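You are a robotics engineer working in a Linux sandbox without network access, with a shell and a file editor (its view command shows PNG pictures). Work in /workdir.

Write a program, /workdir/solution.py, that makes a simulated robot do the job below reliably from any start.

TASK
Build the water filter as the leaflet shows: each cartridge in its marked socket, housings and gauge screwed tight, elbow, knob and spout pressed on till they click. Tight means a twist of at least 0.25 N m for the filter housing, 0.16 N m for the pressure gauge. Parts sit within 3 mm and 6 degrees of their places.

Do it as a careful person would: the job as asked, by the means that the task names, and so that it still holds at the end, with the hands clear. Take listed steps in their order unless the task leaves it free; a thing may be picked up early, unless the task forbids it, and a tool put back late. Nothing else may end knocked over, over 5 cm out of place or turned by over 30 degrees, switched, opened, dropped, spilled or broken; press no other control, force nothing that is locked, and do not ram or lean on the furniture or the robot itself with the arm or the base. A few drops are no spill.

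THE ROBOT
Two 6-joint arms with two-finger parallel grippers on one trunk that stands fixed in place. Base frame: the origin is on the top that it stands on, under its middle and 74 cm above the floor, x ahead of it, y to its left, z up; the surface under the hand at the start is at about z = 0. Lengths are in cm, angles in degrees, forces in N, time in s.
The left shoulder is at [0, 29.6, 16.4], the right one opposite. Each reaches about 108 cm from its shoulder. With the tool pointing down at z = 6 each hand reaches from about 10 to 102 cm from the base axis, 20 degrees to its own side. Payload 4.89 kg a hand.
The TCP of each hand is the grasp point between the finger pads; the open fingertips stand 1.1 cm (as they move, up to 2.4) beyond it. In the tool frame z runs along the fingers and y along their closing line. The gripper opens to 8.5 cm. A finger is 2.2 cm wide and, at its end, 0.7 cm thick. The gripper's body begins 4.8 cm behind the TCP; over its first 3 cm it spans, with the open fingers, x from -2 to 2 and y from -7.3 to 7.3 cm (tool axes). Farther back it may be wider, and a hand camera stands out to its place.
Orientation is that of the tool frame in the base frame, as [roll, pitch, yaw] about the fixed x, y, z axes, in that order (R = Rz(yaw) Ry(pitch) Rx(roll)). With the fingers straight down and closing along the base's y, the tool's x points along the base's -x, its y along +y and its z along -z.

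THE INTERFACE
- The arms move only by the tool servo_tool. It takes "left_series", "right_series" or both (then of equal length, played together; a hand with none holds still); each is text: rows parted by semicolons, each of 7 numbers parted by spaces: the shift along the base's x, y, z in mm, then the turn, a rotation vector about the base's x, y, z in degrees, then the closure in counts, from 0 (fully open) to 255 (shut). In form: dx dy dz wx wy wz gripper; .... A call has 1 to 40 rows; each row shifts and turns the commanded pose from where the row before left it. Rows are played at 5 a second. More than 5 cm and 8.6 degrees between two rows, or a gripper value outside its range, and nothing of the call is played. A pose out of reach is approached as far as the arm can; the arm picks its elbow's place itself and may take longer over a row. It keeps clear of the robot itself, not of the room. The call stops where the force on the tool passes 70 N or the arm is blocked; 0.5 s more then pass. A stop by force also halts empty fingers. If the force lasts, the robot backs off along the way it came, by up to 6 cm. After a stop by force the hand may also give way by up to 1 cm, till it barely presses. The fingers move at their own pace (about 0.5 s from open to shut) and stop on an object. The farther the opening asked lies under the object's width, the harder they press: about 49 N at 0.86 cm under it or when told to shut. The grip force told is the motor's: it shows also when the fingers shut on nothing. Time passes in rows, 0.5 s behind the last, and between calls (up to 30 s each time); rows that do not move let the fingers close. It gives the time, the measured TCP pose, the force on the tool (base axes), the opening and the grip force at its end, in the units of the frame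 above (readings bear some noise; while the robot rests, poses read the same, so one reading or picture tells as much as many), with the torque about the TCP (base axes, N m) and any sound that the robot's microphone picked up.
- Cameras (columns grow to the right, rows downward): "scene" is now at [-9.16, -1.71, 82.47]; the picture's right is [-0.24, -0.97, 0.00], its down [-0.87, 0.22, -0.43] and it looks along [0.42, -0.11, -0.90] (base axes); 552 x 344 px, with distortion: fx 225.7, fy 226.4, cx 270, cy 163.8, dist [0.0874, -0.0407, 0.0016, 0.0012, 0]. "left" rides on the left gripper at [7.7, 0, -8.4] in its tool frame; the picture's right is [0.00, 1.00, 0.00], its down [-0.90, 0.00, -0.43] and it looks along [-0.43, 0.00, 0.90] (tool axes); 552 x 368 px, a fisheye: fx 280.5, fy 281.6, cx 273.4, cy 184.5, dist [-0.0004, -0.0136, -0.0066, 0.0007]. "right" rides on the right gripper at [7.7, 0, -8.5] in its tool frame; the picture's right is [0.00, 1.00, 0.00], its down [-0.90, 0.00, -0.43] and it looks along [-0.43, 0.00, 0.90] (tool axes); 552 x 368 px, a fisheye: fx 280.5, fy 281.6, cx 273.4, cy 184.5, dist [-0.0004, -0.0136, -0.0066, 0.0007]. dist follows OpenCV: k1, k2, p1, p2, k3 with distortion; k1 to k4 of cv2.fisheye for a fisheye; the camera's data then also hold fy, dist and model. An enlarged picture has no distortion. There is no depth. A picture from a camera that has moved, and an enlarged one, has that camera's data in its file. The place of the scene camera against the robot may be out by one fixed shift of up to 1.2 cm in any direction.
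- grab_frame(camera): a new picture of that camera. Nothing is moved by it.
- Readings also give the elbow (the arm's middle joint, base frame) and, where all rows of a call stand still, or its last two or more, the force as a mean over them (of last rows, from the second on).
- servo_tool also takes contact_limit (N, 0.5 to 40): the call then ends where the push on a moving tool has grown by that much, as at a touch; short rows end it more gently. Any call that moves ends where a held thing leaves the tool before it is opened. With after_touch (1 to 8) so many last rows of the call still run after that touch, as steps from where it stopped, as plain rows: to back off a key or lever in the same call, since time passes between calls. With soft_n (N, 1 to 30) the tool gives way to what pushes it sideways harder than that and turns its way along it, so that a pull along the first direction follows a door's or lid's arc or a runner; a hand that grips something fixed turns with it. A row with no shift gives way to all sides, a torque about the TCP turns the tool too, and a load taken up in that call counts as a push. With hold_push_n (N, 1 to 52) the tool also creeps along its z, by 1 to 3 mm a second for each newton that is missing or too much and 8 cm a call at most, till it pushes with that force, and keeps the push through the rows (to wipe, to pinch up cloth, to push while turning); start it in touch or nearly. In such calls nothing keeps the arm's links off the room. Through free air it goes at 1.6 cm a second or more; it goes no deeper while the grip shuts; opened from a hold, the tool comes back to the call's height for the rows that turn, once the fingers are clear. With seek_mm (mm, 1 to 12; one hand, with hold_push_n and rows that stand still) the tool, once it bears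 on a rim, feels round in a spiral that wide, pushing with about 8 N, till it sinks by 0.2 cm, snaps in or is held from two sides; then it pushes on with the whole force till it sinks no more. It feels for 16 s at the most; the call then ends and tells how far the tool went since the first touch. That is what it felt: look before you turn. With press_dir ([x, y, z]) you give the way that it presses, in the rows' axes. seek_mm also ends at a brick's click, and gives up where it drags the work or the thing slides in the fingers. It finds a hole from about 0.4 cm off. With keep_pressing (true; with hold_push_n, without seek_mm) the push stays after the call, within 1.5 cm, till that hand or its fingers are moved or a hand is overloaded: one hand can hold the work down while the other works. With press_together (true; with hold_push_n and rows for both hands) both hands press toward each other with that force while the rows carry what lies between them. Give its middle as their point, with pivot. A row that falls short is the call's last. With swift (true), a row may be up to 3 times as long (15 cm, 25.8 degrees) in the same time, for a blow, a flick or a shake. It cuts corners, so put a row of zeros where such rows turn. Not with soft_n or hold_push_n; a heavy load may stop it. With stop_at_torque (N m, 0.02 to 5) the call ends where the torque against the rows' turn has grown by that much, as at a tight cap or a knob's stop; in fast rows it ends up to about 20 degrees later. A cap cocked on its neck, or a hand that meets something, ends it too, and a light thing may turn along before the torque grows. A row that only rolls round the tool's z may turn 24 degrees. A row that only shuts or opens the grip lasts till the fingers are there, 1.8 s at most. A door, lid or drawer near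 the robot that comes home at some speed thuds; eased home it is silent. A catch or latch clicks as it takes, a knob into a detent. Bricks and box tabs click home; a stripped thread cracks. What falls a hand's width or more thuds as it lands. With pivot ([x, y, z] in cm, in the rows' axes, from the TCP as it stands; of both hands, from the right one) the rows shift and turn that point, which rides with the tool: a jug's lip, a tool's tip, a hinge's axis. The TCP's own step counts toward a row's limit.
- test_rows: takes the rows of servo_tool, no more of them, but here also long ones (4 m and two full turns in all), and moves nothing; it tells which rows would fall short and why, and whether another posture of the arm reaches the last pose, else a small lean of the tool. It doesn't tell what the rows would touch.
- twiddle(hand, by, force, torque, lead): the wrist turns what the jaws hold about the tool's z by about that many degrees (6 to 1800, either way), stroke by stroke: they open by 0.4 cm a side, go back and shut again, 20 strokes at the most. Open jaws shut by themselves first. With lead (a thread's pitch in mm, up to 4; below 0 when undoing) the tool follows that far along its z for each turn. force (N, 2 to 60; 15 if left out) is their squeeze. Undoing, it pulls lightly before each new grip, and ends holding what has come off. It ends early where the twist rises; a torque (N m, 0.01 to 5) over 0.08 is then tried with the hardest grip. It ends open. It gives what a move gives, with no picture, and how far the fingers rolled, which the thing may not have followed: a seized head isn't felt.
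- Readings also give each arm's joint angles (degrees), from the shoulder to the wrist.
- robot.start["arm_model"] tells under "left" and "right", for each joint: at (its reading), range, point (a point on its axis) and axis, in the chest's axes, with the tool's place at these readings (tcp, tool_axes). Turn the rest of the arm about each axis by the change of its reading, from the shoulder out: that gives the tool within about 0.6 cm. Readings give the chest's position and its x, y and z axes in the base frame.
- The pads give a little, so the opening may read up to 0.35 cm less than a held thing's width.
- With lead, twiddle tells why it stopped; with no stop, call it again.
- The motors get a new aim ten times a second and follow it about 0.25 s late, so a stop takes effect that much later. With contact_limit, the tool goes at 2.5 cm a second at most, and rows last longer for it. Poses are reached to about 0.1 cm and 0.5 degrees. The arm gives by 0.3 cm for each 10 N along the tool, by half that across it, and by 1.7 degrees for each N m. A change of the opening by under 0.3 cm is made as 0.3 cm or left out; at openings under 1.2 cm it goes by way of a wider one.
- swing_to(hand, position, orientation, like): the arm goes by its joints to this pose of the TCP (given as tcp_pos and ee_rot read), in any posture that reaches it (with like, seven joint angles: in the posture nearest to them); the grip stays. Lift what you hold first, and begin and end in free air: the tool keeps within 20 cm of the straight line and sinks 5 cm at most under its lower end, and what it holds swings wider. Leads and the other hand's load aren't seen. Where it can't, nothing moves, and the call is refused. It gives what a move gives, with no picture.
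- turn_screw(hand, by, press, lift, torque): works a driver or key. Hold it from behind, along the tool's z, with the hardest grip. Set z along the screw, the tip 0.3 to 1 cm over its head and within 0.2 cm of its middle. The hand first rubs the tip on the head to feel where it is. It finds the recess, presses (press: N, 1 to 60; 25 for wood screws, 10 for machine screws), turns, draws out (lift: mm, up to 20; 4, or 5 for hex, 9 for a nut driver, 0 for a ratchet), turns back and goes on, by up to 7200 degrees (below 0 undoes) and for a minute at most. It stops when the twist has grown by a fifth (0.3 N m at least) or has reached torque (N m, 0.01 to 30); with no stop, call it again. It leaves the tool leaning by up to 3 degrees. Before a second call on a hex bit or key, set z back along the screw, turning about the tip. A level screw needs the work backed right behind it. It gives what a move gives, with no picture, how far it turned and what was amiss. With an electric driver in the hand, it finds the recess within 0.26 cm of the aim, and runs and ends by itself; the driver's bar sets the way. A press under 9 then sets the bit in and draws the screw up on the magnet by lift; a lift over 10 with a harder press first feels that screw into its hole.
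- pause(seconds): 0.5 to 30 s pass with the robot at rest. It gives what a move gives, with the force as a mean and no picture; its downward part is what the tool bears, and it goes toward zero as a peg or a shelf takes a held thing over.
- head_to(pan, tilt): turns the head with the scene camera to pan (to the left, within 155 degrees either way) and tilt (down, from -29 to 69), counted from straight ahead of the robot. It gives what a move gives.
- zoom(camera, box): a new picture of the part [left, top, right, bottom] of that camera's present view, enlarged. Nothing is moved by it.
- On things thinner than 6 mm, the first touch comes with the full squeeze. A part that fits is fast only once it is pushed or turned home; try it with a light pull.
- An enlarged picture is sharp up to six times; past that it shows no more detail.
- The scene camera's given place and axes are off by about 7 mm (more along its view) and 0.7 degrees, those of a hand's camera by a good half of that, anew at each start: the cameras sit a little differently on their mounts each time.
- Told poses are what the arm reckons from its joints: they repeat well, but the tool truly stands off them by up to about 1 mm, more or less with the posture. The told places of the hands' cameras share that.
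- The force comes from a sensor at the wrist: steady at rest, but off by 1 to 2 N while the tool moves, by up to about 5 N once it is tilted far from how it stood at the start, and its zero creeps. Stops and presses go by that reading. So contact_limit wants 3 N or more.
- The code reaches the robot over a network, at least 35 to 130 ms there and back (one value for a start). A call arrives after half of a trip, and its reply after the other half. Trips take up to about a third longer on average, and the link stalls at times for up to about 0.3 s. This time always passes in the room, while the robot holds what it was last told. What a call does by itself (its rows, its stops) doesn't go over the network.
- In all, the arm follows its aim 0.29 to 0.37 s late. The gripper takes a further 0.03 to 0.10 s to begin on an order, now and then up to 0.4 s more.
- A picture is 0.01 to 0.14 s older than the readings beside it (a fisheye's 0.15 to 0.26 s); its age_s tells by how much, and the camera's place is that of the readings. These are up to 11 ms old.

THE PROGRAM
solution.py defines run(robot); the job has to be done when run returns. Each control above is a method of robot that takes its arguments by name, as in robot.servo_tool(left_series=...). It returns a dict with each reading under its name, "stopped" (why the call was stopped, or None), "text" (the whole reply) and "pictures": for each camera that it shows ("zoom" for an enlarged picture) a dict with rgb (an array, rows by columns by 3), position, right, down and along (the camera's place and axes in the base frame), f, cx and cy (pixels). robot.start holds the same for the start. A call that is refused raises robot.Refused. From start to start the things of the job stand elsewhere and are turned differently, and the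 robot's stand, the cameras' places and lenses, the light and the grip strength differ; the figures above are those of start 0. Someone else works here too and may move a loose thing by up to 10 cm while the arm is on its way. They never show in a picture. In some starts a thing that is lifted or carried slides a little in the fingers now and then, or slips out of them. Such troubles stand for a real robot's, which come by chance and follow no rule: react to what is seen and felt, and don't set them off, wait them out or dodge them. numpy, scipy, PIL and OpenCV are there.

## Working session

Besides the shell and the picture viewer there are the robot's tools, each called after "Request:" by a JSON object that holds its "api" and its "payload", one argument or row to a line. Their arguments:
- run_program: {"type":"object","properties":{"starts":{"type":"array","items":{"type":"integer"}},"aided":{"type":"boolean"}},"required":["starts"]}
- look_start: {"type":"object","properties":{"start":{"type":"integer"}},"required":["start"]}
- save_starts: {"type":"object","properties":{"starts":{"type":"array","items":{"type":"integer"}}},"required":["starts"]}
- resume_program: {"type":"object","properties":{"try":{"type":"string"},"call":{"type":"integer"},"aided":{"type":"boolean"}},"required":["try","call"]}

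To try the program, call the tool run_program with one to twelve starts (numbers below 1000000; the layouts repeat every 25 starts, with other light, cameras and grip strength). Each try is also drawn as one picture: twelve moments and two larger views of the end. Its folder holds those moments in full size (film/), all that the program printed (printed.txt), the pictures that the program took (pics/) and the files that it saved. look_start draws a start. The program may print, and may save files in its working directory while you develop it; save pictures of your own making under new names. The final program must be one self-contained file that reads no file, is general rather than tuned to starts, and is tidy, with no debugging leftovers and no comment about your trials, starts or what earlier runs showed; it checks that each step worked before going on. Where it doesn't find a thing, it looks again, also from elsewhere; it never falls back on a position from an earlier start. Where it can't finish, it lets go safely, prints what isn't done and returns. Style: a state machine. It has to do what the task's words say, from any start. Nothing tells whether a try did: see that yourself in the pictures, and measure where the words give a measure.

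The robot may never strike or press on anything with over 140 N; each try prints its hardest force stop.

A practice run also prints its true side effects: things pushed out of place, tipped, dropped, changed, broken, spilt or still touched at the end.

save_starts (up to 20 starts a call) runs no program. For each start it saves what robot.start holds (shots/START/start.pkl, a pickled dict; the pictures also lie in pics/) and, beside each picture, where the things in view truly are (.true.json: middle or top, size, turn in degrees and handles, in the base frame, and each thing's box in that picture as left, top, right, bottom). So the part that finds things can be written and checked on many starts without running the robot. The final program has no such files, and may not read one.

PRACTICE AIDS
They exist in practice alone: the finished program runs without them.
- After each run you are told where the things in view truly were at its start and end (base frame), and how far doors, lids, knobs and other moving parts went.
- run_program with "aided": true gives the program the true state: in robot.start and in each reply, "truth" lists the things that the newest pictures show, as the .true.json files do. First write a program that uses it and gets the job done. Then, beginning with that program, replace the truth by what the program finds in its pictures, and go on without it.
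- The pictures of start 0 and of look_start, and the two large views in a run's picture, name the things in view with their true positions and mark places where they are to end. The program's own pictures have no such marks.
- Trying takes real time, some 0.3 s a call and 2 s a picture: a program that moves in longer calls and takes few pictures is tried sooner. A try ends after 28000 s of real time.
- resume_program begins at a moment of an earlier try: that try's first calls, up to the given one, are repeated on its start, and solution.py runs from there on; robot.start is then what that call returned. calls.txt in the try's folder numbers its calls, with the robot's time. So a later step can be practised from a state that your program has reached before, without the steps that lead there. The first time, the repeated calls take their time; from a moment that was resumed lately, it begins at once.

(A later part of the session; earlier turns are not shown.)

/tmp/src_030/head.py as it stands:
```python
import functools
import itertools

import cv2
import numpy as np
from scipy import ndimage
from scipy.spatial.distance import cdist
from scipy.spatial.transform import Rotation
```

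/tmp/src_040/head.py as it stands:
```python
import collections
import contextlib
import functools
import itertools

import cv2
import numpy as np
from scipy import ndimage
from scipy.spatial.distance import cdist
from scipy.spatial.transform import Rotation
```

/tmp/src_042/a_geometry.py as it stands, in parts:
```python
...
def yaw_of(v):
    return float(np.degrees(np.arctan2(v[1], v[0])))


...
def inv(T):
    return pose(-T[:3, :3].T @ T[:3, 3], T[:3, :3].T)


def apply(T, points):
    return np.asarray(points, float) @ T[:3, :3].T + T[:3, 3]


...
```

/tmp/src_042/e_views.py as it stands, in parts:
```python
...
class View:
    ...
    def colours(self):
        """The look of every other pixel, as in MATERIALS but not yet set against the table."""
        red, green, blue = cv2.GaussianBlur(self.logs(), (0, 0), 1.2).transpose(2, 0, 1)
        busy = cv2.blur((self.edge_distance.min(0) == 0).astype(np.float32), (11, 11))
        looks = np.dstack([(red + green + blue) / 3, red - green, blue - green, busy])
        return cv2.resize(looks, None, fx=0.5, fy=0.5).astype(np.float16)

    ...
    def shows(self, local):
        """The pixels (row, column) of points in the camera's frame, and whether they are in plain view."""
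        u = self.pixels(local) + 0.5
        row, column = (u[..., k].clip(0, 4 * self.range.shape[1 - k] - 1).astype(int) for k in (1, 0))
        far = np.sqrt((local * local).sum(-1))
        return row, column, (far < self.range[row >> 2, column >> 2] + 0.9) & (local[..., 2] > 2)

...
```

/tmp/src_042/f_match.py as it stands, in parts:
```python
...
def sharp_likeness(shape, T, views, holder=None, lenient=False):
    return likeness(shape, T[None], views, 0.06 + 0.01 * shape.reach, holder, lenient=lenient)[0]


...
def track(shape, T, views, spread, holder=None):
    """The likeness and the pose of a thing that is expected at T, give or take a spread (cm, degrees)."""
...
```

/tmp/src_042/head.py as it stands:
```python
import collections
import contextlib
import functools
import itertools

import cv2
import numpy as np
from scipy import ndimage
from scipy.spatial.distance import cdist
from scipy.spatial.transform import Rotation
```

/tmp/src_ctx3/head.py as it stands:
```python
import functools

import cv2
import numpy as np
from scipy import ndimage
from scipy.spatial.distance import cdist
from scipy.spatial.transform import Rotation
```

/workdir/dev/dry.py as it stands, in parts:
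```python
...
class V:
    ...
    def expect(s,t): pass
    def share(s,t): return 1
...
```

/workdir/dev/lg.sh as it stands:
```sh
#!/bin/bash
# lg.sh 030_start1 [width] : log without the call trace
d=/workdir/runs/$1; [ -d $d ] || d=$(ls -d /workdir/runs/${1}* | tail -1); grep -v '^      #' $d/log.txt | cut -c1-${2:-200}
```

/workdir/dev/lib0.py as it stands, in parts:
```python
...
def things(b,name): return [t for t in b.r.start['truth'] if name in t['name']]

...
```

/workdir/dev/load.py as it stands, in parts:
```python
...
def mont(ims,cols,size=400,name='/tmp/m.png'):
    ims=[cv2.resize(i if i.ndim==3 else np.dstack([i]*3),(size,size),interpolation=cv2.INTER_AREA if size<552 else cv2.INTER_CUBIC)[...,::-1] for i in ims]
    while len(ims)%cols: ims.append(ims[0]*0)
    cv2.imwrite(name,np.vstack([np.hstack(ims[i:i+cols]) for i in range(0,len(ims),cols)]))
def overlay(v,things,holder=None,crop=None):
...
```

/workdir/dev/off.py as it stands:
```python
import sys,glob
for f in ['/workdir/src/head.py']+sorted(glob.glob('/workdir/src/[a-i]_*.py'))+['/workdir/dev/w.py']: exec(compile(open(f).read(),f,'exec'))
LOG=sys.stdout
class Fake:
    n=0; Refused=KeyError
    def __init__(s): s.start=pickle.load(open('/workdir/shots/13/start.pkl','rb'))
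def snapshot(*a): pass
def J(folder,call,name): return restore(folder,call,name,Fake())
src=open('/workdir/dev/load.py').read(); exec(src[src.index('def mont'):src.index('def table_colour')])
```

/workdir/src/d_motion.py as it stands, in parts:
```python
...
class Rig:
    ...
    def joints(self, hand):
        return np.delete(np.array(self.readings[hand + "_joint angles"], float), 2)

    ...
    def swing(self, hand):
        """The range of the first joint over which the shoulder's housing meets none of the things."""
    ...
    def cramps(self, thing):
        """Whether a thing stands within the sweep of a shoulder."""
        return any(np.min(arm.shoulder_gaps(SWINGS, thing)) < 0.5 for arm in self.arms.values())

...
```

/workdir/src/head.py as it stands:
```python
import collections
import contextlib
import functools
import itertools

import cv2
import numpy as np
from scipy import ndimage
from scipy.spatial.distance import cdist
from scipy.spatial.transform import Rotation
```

```bash
cd /workdir; export OMP_NUM_THREADS=1 OPENBLAS_NUM_THREADS=1; cat > /tmp/a.py <<'E'
exec(open('/workdir/dev/off.py').read())
job=J('043_start168',58,'recover')
base=job.rig.things[0]; print([(t.kind,t.centre,yaw_of(t.T[:3,0])) for t in job.rig.things])
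for h,c in job.eyes.cameras.items(): print(h,c.table)
print([(v.call,v.camera.name) for v in job.recent])
vs=job.recent[-5:]
for v in job.recent:
    v.expect([])
    if v.share(base)>0.4:
        s,T=track(base.shape, base.T, [v], [1.2, 1.2, 0.8, 1, 1, 2]); print(v.call,v.camera.name,'%.2f'%v.share(base),'%.2f'%s,'len %.2f'%sharp_likeness(base.shape,T,[v],lenient=True),apply(T,base.shape.centre))
mont([overlay(v,[base]) for v in vs]+[overlay([v for v in job.recent if v.camera.name=='right'][7],[base])],3)
E
python3 /tmp/a.py; grep -n "MATERIALS" -A22 src/b_shapes.py | head -60
```

```text
[('base', array([ 28.48, -10.74,   2.66]), -90.64881480595947), ('leaflet', array([62.87, -8.4 , 13.22]), -82.92387324390857), ('sediment', array([21.83, 23.19,  5.  ]), 22.515254700621416), ('housing', array([ 30.81, -30.14,   4.15]), 121.3225350869206)]
left [ 4.89 -0.03  0.    0.1 ]
right [ 4.88  0.   -0.02  0.  ]
[]
6:MATERIALS = {
7-    "around": ((0, 0, 0, 0), (9, 9, 9, 0.035)),
8-    "white": ((0.38, 0.02, -0.045, 0), (0.24, 0.035, 0.04, 9)),
9-    "paper": ((0.24, 0.03, -0.06, 0.2), (0.3, 0.06, 0.07, 0.08)),
10-    "grey": ((-0.2, 0.0, -0.02, 0), (0.28, 0.04, 0.05, 9)),
11-    "chrome": ((-0.05, 0.03, -0.03, 0), (0.33, 0.05, 0.06, 9)),
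12-    "slate": ((-0.35, 0.01, 0.02, 0), (0.24, 0.03, 0.03, 9)),
13-    "black": ((-0.88, 0.02, 0.01, 0), (0.2, 0.03, 0.035, 9)),
14-    "hole": ((-1.1, 0.0, -0.05, 0), (0.45, 0.15, 0.15, 9)),
15-    "blue": ((-0.22, -0.36, 0.39, 0), (0.28, 0.14, 0.1, 9)),
16-    "clear": ((0.0, -0.16, 0.14, 0), (0.26, 0.05, 0.05, 9)),
17-    "green": ((-0.45, -0.49, -0.32, 0), (0.28, 0.12, 0.08, 9)),
18-    "red": ((-0.44, 0.62, -0.24, 0), (0.3, 0.15, 0.08, 9)),
19-    "brass": ((-0.32, 0.24, -0.59, 0), (0.3, 0.09, 0.17, 9)),
20-    "wood": ((-0.2, 0.2, -0.29, 0), (0.36, 0.05, 0.07, 9)),
21-}
22:MATERIAL = {name: k for k, name in enumerate(MATERIALS)}
23:LOOKS, SPREADS = np.array(list(MATERIALS.values()), np.float32).transpose(1, 0, 2)
24-LENIENT_SPREADS = SPREADS * np.float32([2.5, 1.3, 1.3, 30])  # in any shade, before any background
25-DIRECTIONS = np.float32([np.sqrt(1 - z * z) * heading(137.5 * k) + z * EZ for k, z in enumerate(np.linspace(-1, 1, 260))])
26-
27-
28-def some(array, count):
29-    return array[np.linspace(0, len(array) - 1, count).astype(int)]
30-
31-
32-def ring(centre, axis, radius, spacing):
33-    """Points and tangents round a circle."""
34-    count = int(max(8, 2 * np.pi * round(radius, 1) / spacing))
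35-    phase = (np.arange(count)[:, None] + 0.5) * 2 * np.pi / count
36-    u = across(axis)
37-    v = np.cross(axis, u)
38-    return centre + radius * (np.cos(phase) * u + np.sin(phase) * v), np.cos(phase) * v - np.sin(phase) * u
39-
40-
41-class Shape:
42-    """A rigid thing in its own frame. It can be ray-cast and tells its outline from any eye."""
43-
44-    def __init__(self):
45-        self.strips = []  # cone strips: origin, axis, r0, z0, r1, z1, materialTraceback (most recent call last):
  File "/tmp/a.py", line 11, in <module>
    mont([overlay(v,[base]) for v in vs]+[overlay([v for v in job.recent if v.camera.name=='right'][7],[base])],3)
                                                  ~~~~~~~~~~~~~~~~~~~~~~~~~~~~~~~~~~~~~~~~~~~~~~~~~^^^
IndexError: list index out of range
```

View /tmp/m.png

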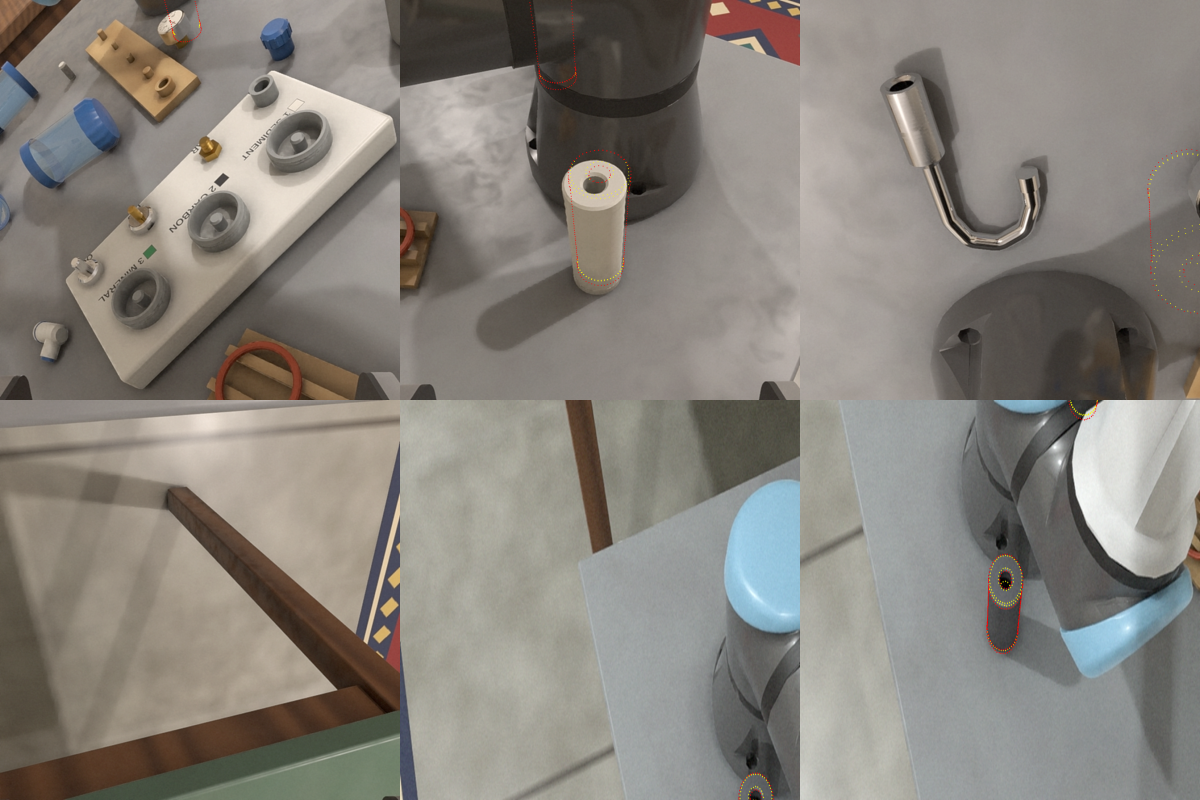

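```bash
cd /workdir; export OMP_NUM_THREADS=1 OPENBLAS_NUM_THREADS=1; sed -i "s/58,'recover'/58,'failed'/" /tmp/a.py; python3 /tmp/a.py; grep -E '^ +#(4[5-9]|5[0-8]) ' runs/043_start168/log.txt | cut -c1-100
```

```text
[('base', array([ 28.48, -10.74,   2.66]), -90.64881480595947), ('leaflet', array([62.87, -8.4 , 13.22]), -82.92387324390857), ('sediment', array([21.83, 23.19,  5.  ]), 22.515254700621416), ('housing', array([ 30.81, -30.14,   4.15]), 121.3225350869206)]
left [ 4.89 -0.03  0.    0.1 ]
right [ 4.88  0.   -0.02  0.  ]
[(18, 'left'), (20, 'left'), (22, 'left'), (26, 'right'), (28, 'right'), (30, 'right'), (32, 'right'), (34, 'right'), (36, 'right'), (39, 'left'), (42, 'right'), (44, 'right'), (46, 'right'), (48, 'right'), (50, 'right'), (52, 'right'), (54, 'right'), (56, 'right'), (58, 'right')]
34 right 0.73 0.65 len 0.77 [ 27.91 -10.9    3.3 ]
39 left 1.00 0.48 len 0.78 [ 28.14 -10.91   2.79]
48 right 0.63 0.56 len 0.74 [ 28.91 -10.29   2.88]
52 right 0.82 0.64 len 0.75 [ 28.4  -10.39   3.55]
54 right 1.00 0.65 len 0.84 [ 28.55 -10.72   3.51]
56 right 0.54 0.68 len 0.77 [ 28.18 -10.78   3.44]
58 right 1.00 0.64 len 0.84 [ 28.69 -11.83   4.01]
      #45 r n10 [-0.62, -64.69, 39.8] [-180.0, -14.6, 30.0] F [0.0, 0.2, -0.2] T [0.01, 0.01, 0.0] g
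      #47 r n14 [30.64, -42.55, 39.85] [-179.9, -14.5, 120.0] F [0.2, -1.4, -0.7] T [0.22, 0.05, -0.
      #49 r n7 [54.66, -42.63, 39.8] [179.9, -14.6, 119.9] F [0.0, -0.9, -0.6] T [0.14, 0.04, 0.0] g
      #51 r n8 [54.6, -17.6, 39.86] [-179.9, -14.2, 119.9] F [-0.2, -1.0, -0.6] T [0.17, 0.02, -0.01
      #53 r n7 [30.74, -17.58, 39.8] [-179.9, -14.5, 119.9] F [0.2, -1.2, -0.7] T [0.2, 0.07, -0.02]
      #55 r n7 [8.61, -15.65, 39.89] [179.8, -14.5, 150.1] F [1.2, -1.1, 0.0] T [0.15, 0.2, 0.01] g 
      #57 r n31 [29.38, -9.97, 41.18] [180.0, -50.3, 0.0] F [-0.9, 3.2, -0.3] T [-0.3, -0.15, -0.32]
```

View /tmp/m.png

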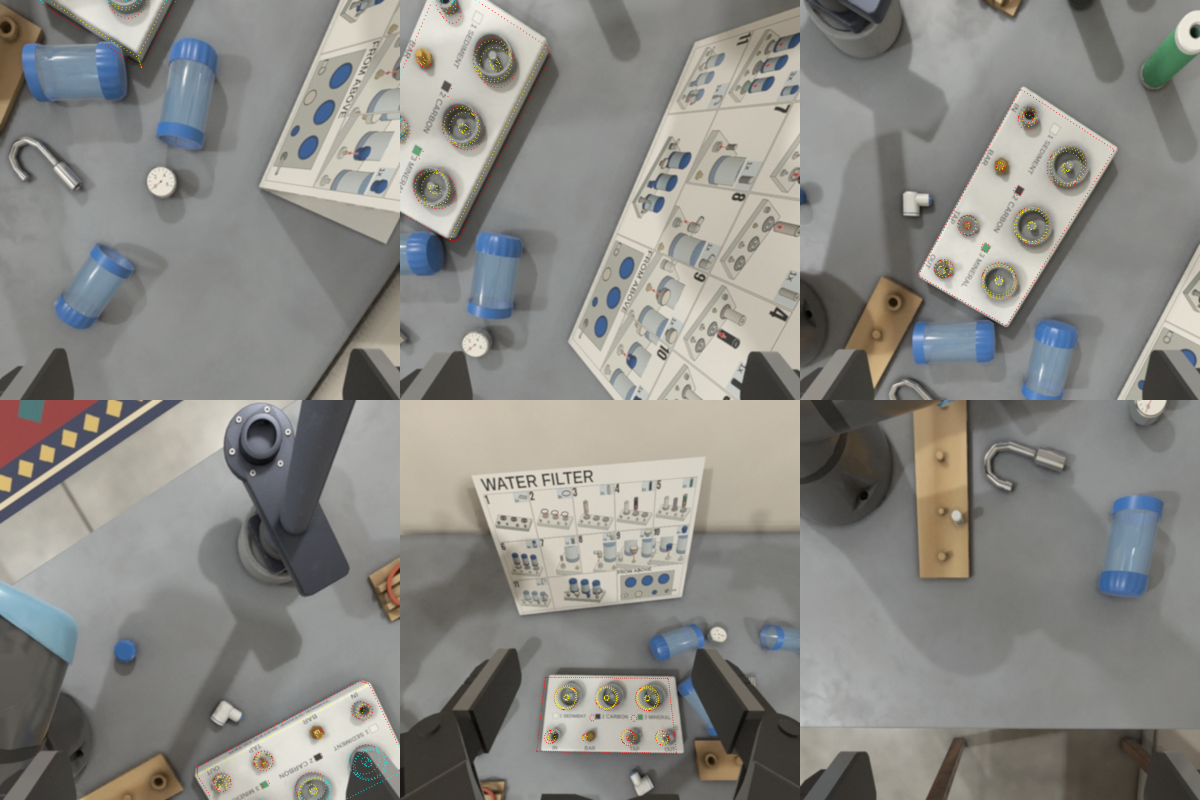

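```bash
cd /workdir; export OMP_NUM_THREADS=1 OPENBLAS_NUM_THREADS=1; grep -n "def shoulder_gaps" -A12 src/c_arms.py; grep -n "class Thing" -A22 src/b_z_parts.py; cat > /tmp/a.py <<'E'
exec(open('/workdir/dev/off.py').read())
job=J('043_start168',58,'failed'); rig=job.rig
print([(t.kind,t.doubt,rig.cramps(t)) for t in rig.things], rig.swing('left'),rig.swing('right'),rig.arms['left'].root)
for t in rig.things: t.doubt=0
print([(t.kind,t.doubt,rig.cramps(t)) for t in rig.things], rig.swing('left'),rig.swing('right'))
job=J('043_start164',195,'failed'); rig=job.rig; base=job.eyes.base
print([(v.call,v.camera.name) for v in job.recent],rig.joints('left'),rig.joints('right'),rig.swing('left'),rig.swing('right'))
for v in job.recent:
    v.expect([t for t in rig.things if t is not base]); print(v.call,v.share(base),sharp_likeness(base.shape,base.T,[v]),sharp_likeness(base.shape,base.T,[v],lenient=True))
mont([overlay(v,[base]) for v in job.recent],3)
E
python3 /tmp/a.py
```

```text
77:    def shoulder_gaps(self, swings, thing):
78-        """How far the shoulder's housing, which sweeps low round the arm's foot, stays off a thing."""
79-        if norm((thing.centre * self.mirror - self.root)[:2]) > 23 + thing.shape.reach + thing.doubt:
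80-            return 9.0
81-        x, y, z = (apply(thing.T, thing.shape.skin) * self.mirror - self.root).T
82-        cos, sin = np.cos(np.radians(swings))[:, None], np.sin(np.radians(swings))[:, None]
83-        ahead, side = x * cos + y * sin, y * cos - x * sin
84-        return np.maximum(np.hypot(ahead, z) - 7.5, np.abs(side - 10.3) - 10.3).min(1) - thing.doubt
85-
86-    def links(self, q):
87-        """The arm as capsules from the foot out: both ends [..., n, 3] and the radii."""
88-        T, (shoulder, elbow, w1, w2, w3, side, upper, fore, link, z) = self.chain(q)
89-        root = self.root * self.mirror + 0 * shoulder
89:class Thing:
90-    """Something on the table or in a hand, at pose T."""
91-
92-    def __init__(self, kind, T):
93-        self.kind, self.T, self.shape = kind, T, SHAPES[kind]
94-        self.doubt = 0.0  # how far from there it may be
95-
96-    @property
97-    def centre(self):
98-        return apply(self.T, self.shape.centre)
99-
100-    def distance(self, points):
101-        return self.shape.distance(apply(inv(self.T), points))
102-
103-
104-TOPS = {"gasket": (0, 0.5), "sediment": (0, 10), "carbon": (0, 10), "mineral": (0, 10), "housing": (0, 10.7),
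105-        "strainer": (0, 2.6), "elbow": (0, 3.0), "gauge": (0, 3.0), "knob": (0, 2.8), "spout": (2.25, 9.88)}  # x and z
106-CARTRIDGES = ("sediment", "carbon", "mineral")
107-FLATS = {"base": PLATE, "board": 1.0, "rest": 1.5}  # things that others may rest on, and how high
108-UPRIGHT, LYING, UPTURNED = np.eye(3), rot([90, 0, 0]), rot([180, 0, 0])
109-RESTS = {kind: [UPRIGHT, LYING, UPTURNED] for kind in SHAPES}  # the ways a thing can rest, the usual ones first
110-RESTS.update(gasket=[UPRIGHT], elbow=[rot([-90, 0, 0]) @ rot([0, 0, 6.5]), LYING @ rot([0, 0, -6.5]), UPRIGHT, UPTURNED],
111-             gauge=[UPRIGHT, rot([50, 0, 0]), LYING, UPTURNED], knob=[UPRIGHT, rot([82, 0, 0]), LYING, UPTURNED],
[('base', 0.0, False), ('leaflet', 0.0, False), ('sediment', 1.0, True), ('housing', 1.0, False)] (-180, np.float64(-56.0)) (-180, 180) [  5.98 -41.99  16.4 ]
[('base', 0, False), ('leaflet', 0, False), ('sediment', 0, False), ('housing', 0, False)] (-180, 180) (-180, 180)
[(191, 'left'), (192, 'left'), (195, 'left')] [ 55.6  35.8  81.9 115.3  85.2  70.6] [-114.9   -5.3   90.4   85.5   90.     0.4] (-180, 180) (-180, 180)
191 0.7268041237113402 0.48473994872957155 0.5685262337382336
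192 0.15721649484536082 0.24006677960361605 0.2909269532677845
195 0.42396907216494845 0.23388962480527875 0.38029515414892145
```

View /tmp/m.png

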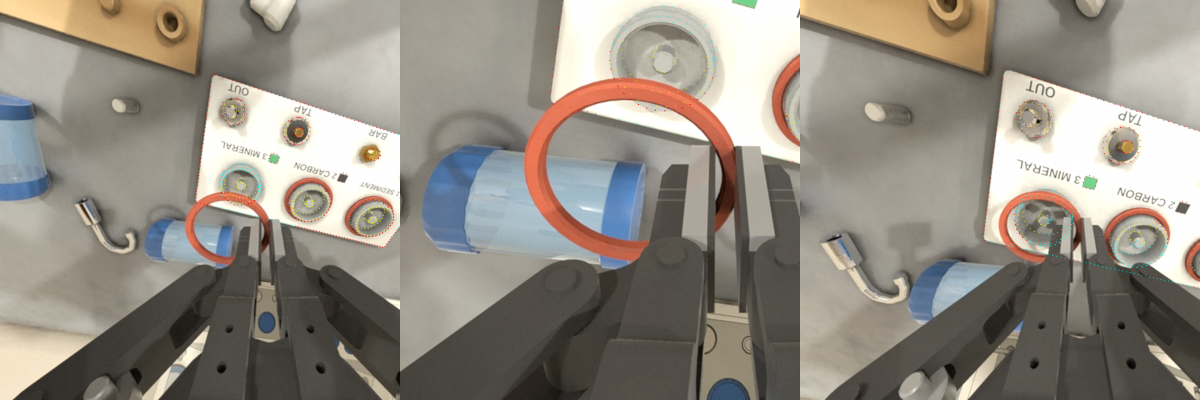

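```bash
cd /workdir; export OMP_NUM_THREADS=1 OPENBLAS_NUM_THREADS=1; cat > /tmp/a.py <<'E'
exec(open('/workdir/dev/off.py').read())
import re
spots = np.mgrid[-4:60:1, -50:51:1, :1].reshape(3, -1).T
for run in sys.argv[1:]:
    fs=sorted(glob.glob('/workdir/runs/%s/state_*.pkl'%run),key=lambda f:int(re.findall(r'state_(\d+)',f)[0]))
    out=[]
    for f in fs[:70]:
        n,name=re.findall(r'state_(\d+)_(\w+)\.pkl',f)[0]
        job=J(run,int(n),name)
        for v in job.recent:
            if v.camera.name=='scene' or not job.eyes.base: continue
            v.expect(job.rig.things); row,col,seen=v.shows(apply(inv(v.T),spots))
            if seen.sum()>30:
                c=np.median(v.colours[row>>1,col>>1][seen].astype(float),0)-v.camera.table
                out.append('%d%s%+.2f'%(v.call,v.camera.name[0],c[0]))
    print(run,{h:c.table for h,c in job.eyes.cameras.items()},' '.join(out))
E
python3 /tmp/a.py 043_start164 043_start163 | cut -c1-1500
```

```text
043_start164 {'left': array([ 5.15,  0.03, -0.07,  0.  ], dtype=float32), 'right': array([ 5.  , -0.03, -0.05,  0.03], dtype=float32)} 19l-0.06 21l+0.14 27r-0.06 30l+0.09 32l+0.10 34l+0.11 36l-0.08 38l-0.05 40l-0.05 43r+0.06 45r+0.06 51l-0.07 55r+0.02 57r+0.06 59r+0.04 61r-0.05 63r-0.07 65r-0.09 69l-0.11 72l-0.11 74l-0.02 77l-0.07 79l+0.08 81r-0.18 83r-0.15 85r-0.10 89r-0.03 91r-0.05 93l+0.11 98l+0.10 107l-0.10 108r+0.05 109l+0.07 110r-0.02 113l-0.07 114r-0.03 115l+0.01 116r+0.01 131l-0.08 135l-0.05 139l-0.03 149l-0.06 150r+0.01 151l-0.20 152r+0.11 155l-0.11 156r-0.06 157l-0.27 158r-0.07 175l-0.07 176l+0.02 179l-0.16 183l-0.15 191l-0.17 192l-0.13 195l-0.14
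043_start163 {'left': array([ 4.93,  0.06, -0.06,  0.  ], dtype=float32), 'right': array([ 4.85,  0.04, -0.04,  0.01], dtype=float32)} 22l+0.10 24l+0.05 30r-0.08 33l+0.03 35l+0.03 37l+0.03 39l+0.02 41l-0.08 43l-0.14 46r+0.07 48r+0.06 54l-0.18 58r+0.05 60r+0.05 62r-0.00 64r-0.04 66r+0.02 68r-0.09 71l-0.04 73l-0.15 75l-0.19 78l-0.14 80l+0.04 83r-0.00 85r-0.00 87r+0.04 89r-0.08 92r-0.04 95l-0.05 99l-0.12 108l-0.07 109r+0.05 110l-0.12 111r-0.13 114l-0.11 115r-0.03 133l-0.21 137l+0.06 142r-0.11 151r-0.17 152l-0.05 153r-0.10 154l-0.09 159r-0.04 160l-0.19 184r-0.12 185r-0.05 188l+0.04 192l-0.03 202l-0.16 203r+0.00 204l-0.12 205r+0.09 208l-0.09 209r-0.16 210l-0.13 211r-0.42 231l-0.16 235l+0.02 239l-0.07 248l-0.14 249r+0.16 250l-0.05 251r+0.08 254l-0.14 255r+0.18 256l-0.05 257r+0.13 278l-0.19 283r-0.03 292r-0.06 293l-0.19 294r-0.38 301r-0.03 302l-0.15 303r-0.19 304l-0.12 325r-0.18 330l-0.52 339l-0.14 340r+0.04 341l-0.11 342r+0.12 345l-0.20 346r+0.05 347l-0.24 348r+0.07 369r-0.22 371r-0.05 376l-0.29 386l-0.17 387r+0.15 389l-0.15 390r+0.09 400r-0.05 401l-0.09 402r-0.10 403l-0.02 409r-0.04 410l-0.03 411r+0.01 412l-0.00 468r-0.24 470r-0.12 487l-0.03 488r-0.04 490l+0.01 491r+0.00 501r-0.00 502l+0.05 503r+0.01 504l+0.04 508r+0.02 509l+0.08 510r-0.18 511l-0.02
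```

```bash
cd /workdir; dev/lg.sh 043_start152 170 | grep -v "find " | awk '/#6[0-9][0-9] /||/#7[0-9][0-9] /||/#8[0-9][0-9] /||/#9[0-9][0-9] /||/!!/' | grep -vE "anchor|NEXT_STEP" | sed -n 6,130p | cut -c1-150
```

```text
    follow #614 housing 0.75 views 1 at [ 38.44 -49.92   2.91] moved [-0.11 -0.15 -0.03] [ 0.  -0.1  0.4] 
    follow #616 housing 0.79 views 2 at [ 38.46 -49.85   2.88] moved [ 0.02  0.12 -0.08] [ 0.1 -0.5 -0.5] 
PICK #616 t1219 cpu167 housing
    pick #616 right side lean 0 on True
    follow #620 housing 0.67 views 1 at [ 38.46 -49.77   2.92] moved [0.01 0.04 0.09] [-0.1  0.6  0.4] 
    follow #620 housing 0.79 views 3 at [ 38.46 -49.81   2.87] moved [-0.01 -0.03 -0.06] [ 0.  -0.  -0.1] 
PASS_OVER #626 t1240 cpu169 housing
    meeting #626 lean 0 at [ 36.   -23.78  14.22]
    weigh_up #632 0.67 views 2 in-hand change [ 0.18  0.09 -0.72] [-0.   4.   1.4] foot [ 35.99 -24.45  14.63] 
    weigh_up #635 0.68 views 2 in-hand change [-0.04 -0.03  0.06] [-0.  -0.2 -0.5] foot [ 36.01 -24.37  14.62] 
CARRY #642 t1270 cpu172 housing
AIM #644 t1281 cpu172 housing
    weigh_up #648 0.65 views 2 in-hand change [-0.36 -0.02 -0.4 ] [-0.2 -4.3  0. ] foot [34.56  4.94 15.87] 
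    weigh_up #655 0.60 views 2 in-hand change [ 0.   -0.11  0.02] [0.8 0.3 0.1] foot [34.39  4.66  5.48] 
INSERT #657 t1292 cpu174 housing
    push #659 9 N foot 4.80 (entered 4.42 home 3.47) click False
    push #660 9 N foot 4.80 (entered 4.42 home 3.47) click False
    push #661 9 N foot 4.49 (entered 4.42 home 3.47) click False
  !! Setback("the housing doesn't go into its seat") [('insert', 2263)]
RECOVER #661 t1305 cpu174 housing
    follow #679 sediment 0.28 views 1 at [-12.27 -57.78   4.04] moved [0. 0. 0.] [0. 0. 0.] 
    follow #680 sediment 0.27 views 1 at [-12.26 -57.02   5.06] moved [0. 0. 0.] [0. 0. 0.] 
    follow #681 carbon 0.43 views 1 at [ -1.38 -22.23   4.97] moved [ 0.42 -0.34  0.04] [-2.1 -0.6 -0.1] 
INSPECT #683 t1333 cpu182 housing
    lift_off #687 high 0.77
SCREW #687 t1342 cpu182 housing
    tighten #725 True
INSPECT #727 t1426 cpu182 housing
    lift_off #731 high 0.03
TICK_OFF #731 t1432 cpu182 housing
    pick #732 left top lean 12 on False
LOCATE #732 t1434 cpu183 strainer
    follow #735 carbon 0.00 views 1 at [ -1.38 -22.23   4.97] moved [0. 0. 0.] [0. 0. 0.] 
  !! Setback("the carbon isn't where it was") [('locate', 2060)]
RECOVER #735 t1442 cpu184 strainer
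    forget #735 carbon [ -1.38 -22.23   4.97] 
    follow #747 sediment 0.27 views 1 at [  5.69 -70.17   5.56] moved [0. 0. 0.] [0. 0. 0.] 
    follow #748 sediment 0.26 views 1 at [-12.25 -57.56   4.7 ] moved [0. 0. 0.] [0. 0. 0.] 
    follow #749 carbon 0.34 views 1 at [ -1.61 -22.42   4.68] moved [0. 0. 0.] [0. 0. 0.] 
    follow #750 carbon 0.30 views 1 at [  0.48 -27.43   4.93] moved [0. 0. 0.] [0. 0. 0.] 
SEARCH #750 t1452 cpu189 strainer
LOCATE #753 t1469 cpu190 strainer
    follow #755 strainer 0.80 views 1 at [ 27.36 -44.03   1.3 ] moved [0.02 0.08 0.01] [2.1 0.1 0. ] 
PICK #755 t1475 cpu190 strainer
    pick #755 left top lean 0 on True
    follow #761 strainer 0.71 views 1 at [ 27.3  -43.98   1.3 ] moved [-0.06  0.04  0.  ] [-0.2 -0.2  0. ] 
    follow #761 strainer 0.80 views 2 at [ 27.32 -44.01   1.29] moved [ 0.02 -0.03 -0.  ] [0.1 0.3 0. ] 
CARRY #767 t1513 cpu192 strainer
  !! Setback('the strainer slipped out of the left hand') [('carry', 2199), ('approach', 973), ('travel', 951), ('play', 695)]
RECOVER #768 t1518 cpu192 strainer
    forget #771 strainer [16.94 -6.44 14.75] 
SEARCH #771 t1521 cpu192 strainer
    follow #776 strainer 0.48 views 1 at [17.55 -9.71  1.  ] moved [-0.21  0.74  0.37] [ 22.7 -23.5  -3.5] 
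    follow #778 strainer 0.50 views 2 at [17.03 -8.87  0.41] moved [-1.21  0.93 -0.61] [ 3.2 25.9 16.4] 
LOCATE #778 t1542 cpu194 strainer
    follow #780 strainer 0.64 views 1 at [16.95 -8.84  0.45] moved [ 0.03 -0.06 -0.03] [-4.6 -4.1 -1.8] 
PICK #780 t1544 cpu195 strainer
    pick #780 left top lean 12 on True
    follow #785 strainer 0.55 views 1 at [17.16 -9.01  0.57] moved [-0.28 -0.5   0.14] [-12.9  19.4  11.9] 
    follow #785 strainer 0.49 views 2 at [17.14 -8.99  0.6 ] moved [-0.04  0.02  0.04] [0.2 1.2 0.2] 
  !! Setback('the left hand has no proper hold on the strainer') [('pick', 2077), ('grasp', 2142)]
RECOVER #789 t1575 cpu197 strainer
    forget #792 strainer [17.14 -8.99  0.6 ] 
SEARCH #792 t1580 cpu197 strainer
    follow #797 strainer 0.66 views 1 at [16.83 -8.86  0.5 ] moved [0.1  0.01 0.87] [ 3.6  4.2 -0.3] 
LOCATE #797 t1597 cpu199 strainer
    follow #799 strainer 0.68 views 1 at [16.79 -8.85  0.5 ] moved [-0.05  0.    0.  ] [0.  0.  0.1] 
PICK #799 t1598 cpu199 strainer
    pick #799 None
MAKE_ROOM #799 t1598 cpu201 strainer
    pick #799 right top lean 0 on False
LOCATE #799 t1598 cpu201 strainer
    follow #801 knob 0.80 views 1 at [  9.58 -11.9    1.41] moved [-0.09 -0.1   0.  ] [-0.6  1.8 -0. ] 
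    follow #803 knob 0.85 views 2 at [  9.63 -11.81   1.35] moved [ 0.05  0.09 -0.05] [ 0.2 -0.  -0. ] 
PICK #803 t1605 cpu202 strainer
    pick #803 right top lean 0 on False
    follow #807 knob 0.77 views 1 at [  9.63 -11.85   1.41] moved [-0.03 -0.05  0.05] [-0.1  0.1 -0. ] 
    follow #807 knob 0.88 views 3 at [  9.65 -11.81   1.35] moved [ 0.02  0.04 -0.06] [0.1 0.1 0. ] 
SET_ASIDE #813 t1625 cpu203 strainer
LOCATE #818 t1640 cpu204 strainer
    follow #820 strainer 0.74 views 1 at [16.85 -8.84  0.5 ] moved [0.06 0.01 0.01] [0.2 0.2 0.4] 
PICK #820 t1643 cpu204 strainer
    pick #820 None
MAKE_ROOM #820 t1643 cpu206 strainer
DRAW_CLEAR #820 t1643 cpu206 strainer
LOCATE #827 t1666 cpu207 strainer
    follow #829 strainer 0.00 views 1 at [ 21.56 -12.82   0.5 ] moved [0. 0. 0.] [0. 0. 0.] 
  !! Setback("the strainer isn't where it was") [('locate', 2060)]
RECOVER #829 t1669 cpu207 strainer
    forget #829 strainer [ 21.56 -12.82   0.5 ] 
SEARCH #829 t1669 cpu207 strainer
    follow #833 strainer 0.69 views 1 at [16.94 -9.06  0.49] moved [0.04 0.06 0.18] [-1.5 -1.9 -0.1] 
LOCATE #833 t1675 cpu209 strainer
    follow #835 strainer 0.70 views 1 at [17.   -9.02  0.48] moved [ 0.06  0.04 -0.  ] [ 0.   0.  -0.1] 
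PICK #835 t1677 cpu209 strainer
    pick #835 None
MAKE_ROOM #835 t1677 cpu211 strainer
DRAW_CLEAR #835 t1677 cpu211 strainer
LOCATE #842 t1700 cpu212 strainer
    follow #844 strainer 0.13 views 1 at [ 22.69 -11.14   0.48] moved [0. 0. 0.] [0. 0. 0.] 
  !! Setback("the strainer isn't where it was") [('locate', 2060)]
RECOVER #844 t1705 cpu212 strainer
    forget #844 strainer [ 22.69 -11.14   0.48] 
SEARCH #844 t1705 cpu212 strainer
    follow #848 strainer 0.76 views 1 at [17.52 -8.59  0.45] moved [ 0.19 -0.04  0.37] [-2.2 -2.8 -0.1] 
LOCATE #848 t1711 cpu214 strainer
    follow #850 strainer 0.74 views 1 at [17.57 -8.65  0.45] moved [ 0.04 -0.06 -0.  ] [ 0.  -0.   0.3] 
PICK #850 t1713 cpu214 strainer
    pick #850 None
MAKE_ROOM #850 t1713 cpu216 strainer
DRAW_CLEAR #850 t1713 cpu216 strainer
LOCATE #859 t1749 cpu217 strainer
    follow #862 strainer 0.21 views 1 at [ 22.13 -12.56   0.45] moved [0. 0. 0.] [0. 0. 0.] 
  !! Setback("the strainer isn't where it was") [('locate', 2060)]
RECOVER #862 t1765 cpu217 strainer
    forget #862 strainer [ 22.13 -12.56   0.45] 
SEARCH #862 t1765 cpu217 strainer
    follow #866 strainer 0.73 views 1 at [17.57 -8.95  0.54] moved [ 0.03 -0.06  0.26] [ 1.   1.1 -0.1] 
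LOCATE #866 t1771 cpu219 strainer
    follow #868 strainer 0.70 views 1 at [17.6  -8.88  0.53] moved [ 0.02  0.08 -0.  ] [-0. -0. -0.] 
PICK #868 t1773 cpu219 strainer
    pick #868 right side lean 0 on True
    follow #872 strainer 0.79 views 1 at [17.62 -8.87  0.54] moved [0.03 0.01 0.  ] [0.3 0.3 0.3] 
    follow #872 strainer 0.80 views 2 at [17.62 -8.87  0.53] moved [-0.01 -0.   -0.02] [-0.1 -0.1 -0. ] 
PASS_OVER #878 t1796 cpu222 strainer
```

```bash
cd /workdir; export OMP_NUM_THREADS=1 OPENBLAS_NUM_THREADS=1; dev/lg.sh 043_start152 170 | grep -v "find " | grep -vE "anchor|NEXT_STEP" | tail -42 | cut -c1-140; grep -E '^ +#(76[5-8]|89[0-5]|93[6-9]|94[01]) ' runs/043_start152/log.txt | cut -c1-230; grep -h -E "slipped out" runs/04[23]_*/printed.txt | sort | uniq -c; cat > /tmp/a.py <<'E'
exec(open('/workdir/dev/off.py').read())
vs=[]
for c,n in ((780,'pick'),(799,'pick'),(835,'pick')):
    job=J('043_start152',c,n); vs.append(overlay(job.recent[-1],[job.part]))
mont(vs,3)
E
python3 /tmp/a.py
```

```text
    follow #866 strainer 0.73 views 1 at [17.57 -8.95  0.54] moved [ 0.03 -0.06  0.26] [ 1.   1.1 -0.1] 
LOCATE #866 t1771 cpu219 strainer
    follow #868 strainer 0.70 views 1 at [17.6  -8.88  0.53] moved [ 0.02  0.08 -0.  ] [-0. -0. -0.] 
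PICK #868 t1773 cpu219 strainer
    pick #868 right side lean 0 on True
    follow #872 strainer 0.79 views 1 at [17.62 -8.87  0.54] moved [0.03 0.01 0.  ] [0.3 0.3 0.3] 
    follow #872 strainer 0.80 views 2 at [17.62 -8.87  0.53] moved [-0.01 -0.   -0.02] [-0.1 -0.1 -0. ] 
PASS_OVER #878 t1796 cpu222 strainer
    meeting #878 lean 0 at [ 36.   -28.92  17.08]
    weigh_up #884 0.77 views 2 in-hand change [ 0.13 -0.07 -0.17] [-0.   0.   1.3] foot [ 35.9  -28.96  17.3 ] 
    weigh_up #887 0.80 views 2 in-hand change [-0.02  0.16  0.02] [-0.  -0.1 -3.9] foot [ 36.06 -28.95  17.27] 
CARRY #894 t1825 cpu225 strainer
  !! Setback('the strainer slipped out of the left hand') [('carry', 2199), ('approach', 973), ('travel', 951), ('play', 695)]
RECOVER #895 t1828 cpu225 strainer
    forget #898 strainer [ 36.94 -21.24  36.42] 
SEARCH #898 t1831 cpu225 strainer
    follow #903 strainer 0.62 views 1 at [ 26.21 -35.07  -1.48] moved [-0.8   0.21  0.63] [ 12.4 -14.    0.6] 
LOCATE #903 t1844 cpu227 strainer
    follow #905 strainer 0.59 views 1 at [ 26.34 -34.99  -1.45] moved [0.11 0.09 0.05] [ 0.5 -0.6  0.5] 
PICK #905 t1846 cpu227 strainer
    pick #905 None
MAKE_ROOM #905 t1846 cpu229 strainer
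DRAW_CLEAR #905 t1846 cpu229 strainer
  !! Setback('neither hand can take the strainer') [('draw_clear', 2101)]
RECOVER #905 t1846 cpu230 strainer
    forget #905 strainer [ 26.34 -34.99  -1.45] 
SEARCH #905 t1846 cpu230 strainer
    follow #909 strainer 0.74 views 1 at [ 27.44 -34.27   0.45] moved [-0.01  0.05 -0.3 ] [-0.7  0.8 -1.3] 
LOCATE #909 t1858 cpu231 strainer
    follow #911 strainer 0.75 views 1 at [ 27.41 -34.29   0.45] moved [-0.02 -0.01  0.  ] [-0.   0.   0.1] 
PICK #911 t1859 cpu231 strainer
    pick #911 left side lean 0 on True
    follow #918 strainer 0.71 views 1 at [ 27.5  -34.39   0.54] moved [ 0.09 -0.1   0.08] [-0.3  0.3  0.3] 
    follow #918 strainer 0.76 views 2 at [ 27.5  -34.38   0.58] moved [-0.01  0.03  0.05] [ 0.2 -0.2  0.5] 
PASS_OVER #924 t1899 cpu236 strainer
    meeting #924 lean 0 at [ 36.   -23.08  17.08]
    weigh_up #929 0.68 views 2 in-hand change [ 0.06 -0.07 -0.  ] [ 0.  -0.   2.6] foot [ 36.09 -23.07  17.09] 
    weigh_up #932 0.75 views 2 in-hand change [ 0.02 -0.14 -0.01] [-0.   0.6 -2.2] foot [ 36.23 -23.09  17.11] 
CARRY #939 t1925 cpu238 strainer
  !! Setback('the strainer slipped out of the right hand') [('carry', 2199), ('approach', 973), ('travel', 951), ('play', 695)]
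GIVE_UP #941 t1936 cpu238 strainer
FINISH #944 t1939 cpu238 strainer
      #765 l n1 [27.33, -43.98, 4.15] [179.7, 0.0, 115.7] F [-0.1, 0.8, 0.6] T [-0.09, -0.01, 0.01] g 1.2 47.7 
      #766 l n6 contac=7 [27.3, -43.96, 6.06] [179.7, 0.0, 115.7] F [-0.5, 0.5, 0.2] T [-0.04, -0.09, 0.0] g 1.2 48.1 
      #767 l n6 [27.29, -43.96, 15.07] [179.7, -0.3, 115.7] F [0.7, 0.9, 0.1] T [-0.09, 0.09, -0.01] g 1.2 47.5 
      #768 l n21 [16.93, -6.45, 17.61] [-180.0, -0.1, -136.1] F [0.1, 0.5, 0.8] T [-0.04, -0.01, 0.0] g 0.2 0.0 ['heard: thud', 'stopped in row 20 (left hand): the held thing left the tool; the commanded pose is now the measured o
      #890 l n7 contac=4 [35.87, -25.38, 20.86] [-134.9, 2.0, -177.9] F [0.0, 1.6, 0.6] T [-0.14, 0.03, -0.09] g 2.81 0.2 
      #891 l n10 contac=3.5 [35.89, -26.04, 20.16] [-134.9, 1.9, -177.9] F [-0.1, 1.6, 1.2] T [-0.09, 0.03, -0.06] g 2.81 0.1 
      #892 l n1 [35.9, -26.01, 20.16] [-135.0, 1.9, -177.9] F [0.0, 2.7, 1.0] T [0.0, 0.05, -0.07] g 1.16 48.3 
      #893 r n1 [35.98, -30.36, 18.57] [-179.7, -45.1, 90.0] F [1.3, -1.2, 1.6] T [-0.02, 0.15, 0.11] g 2.84 0.1 
      #894 r n9 [35.92, -35.99, 24.26] [-179.8, -45.0, 90.0] F [1.7, -1.4, 1.3] T [0.02, 0.18, 0.15] g 2.84 0.0 
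      #895 l n33 [36.01, -19.25, 38.19] [-131.9, 20.8, -171.9] F [-0.3, 0.4, 1.1] T [0.03, 0.05, -0.07] g 0.2 0.0 ['heard: thud', 'stopped in row 10 (left hand): the held thing left the tool; the commanded pose is now the measured
      #936 r n10 contac=3.5 [36.12, -26.0, 20.03] [135.6, 0.5, 179.8] F [2.1, -1.4, 1.8] T [-0.02, 0.23, 0.21] g 2.84 0.1 
      #937 r n1 [36.13, -26.01, 20.04] [135.5, 0.5, 179.7] F [2.1, -1.3, 2.8] T [-0.04, 0.28, 0.17] g 1.2 43.7 
      #938 l n1 [36.0, -21.55, 18.67] [-179.9, -45.0, -90.1] F [-1.1, 1.4, 1.1] T [-0.07, -0.08, 0.04] g 2.84 0.1 
      #939 l n9 [36.03, -15.92, 24.32] [-179.8, -45.0, -90.1] F [-0.4, 1.6, 0.2] T [-0.19, -0.02, -0.02] g 2.84 0.0 
      #940 l n36 [34.11, 80.01, 37.94] [180.0, -0.1, -110.2] F [-0.5, 0.7, 1.8] T [-0.07, -0.08, 0.0] g 2.84 0.2 
      #941 r n14 [17.8, -5.37, 16.52] [178.3, -2.3, -147.0] F [0.7, -1.5, 0.6] T [0.22, 0.09, -0.02] g 0.28 0.1 ['heard: thud', 'stopped in row 13 (right hand): the held thing left the tool; the commanded pose is now the measured 
      1 setback: the elbow slipped out of the left hand
      2 setback: the elbow slipped out of the right hand
      1 setback: the housing slipped out of the left hand
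      1 setback: the housing slipped out of the right hand
      1 setback: the sediment slipped out of the left hand
      1 setback: the sediment slipped out of the right hand
      1 setback: the spout slipped out of the left hand
      2 setback: the strainer slipped out of the left hand
      1 setback: the strainer slipped out of the right hand
```

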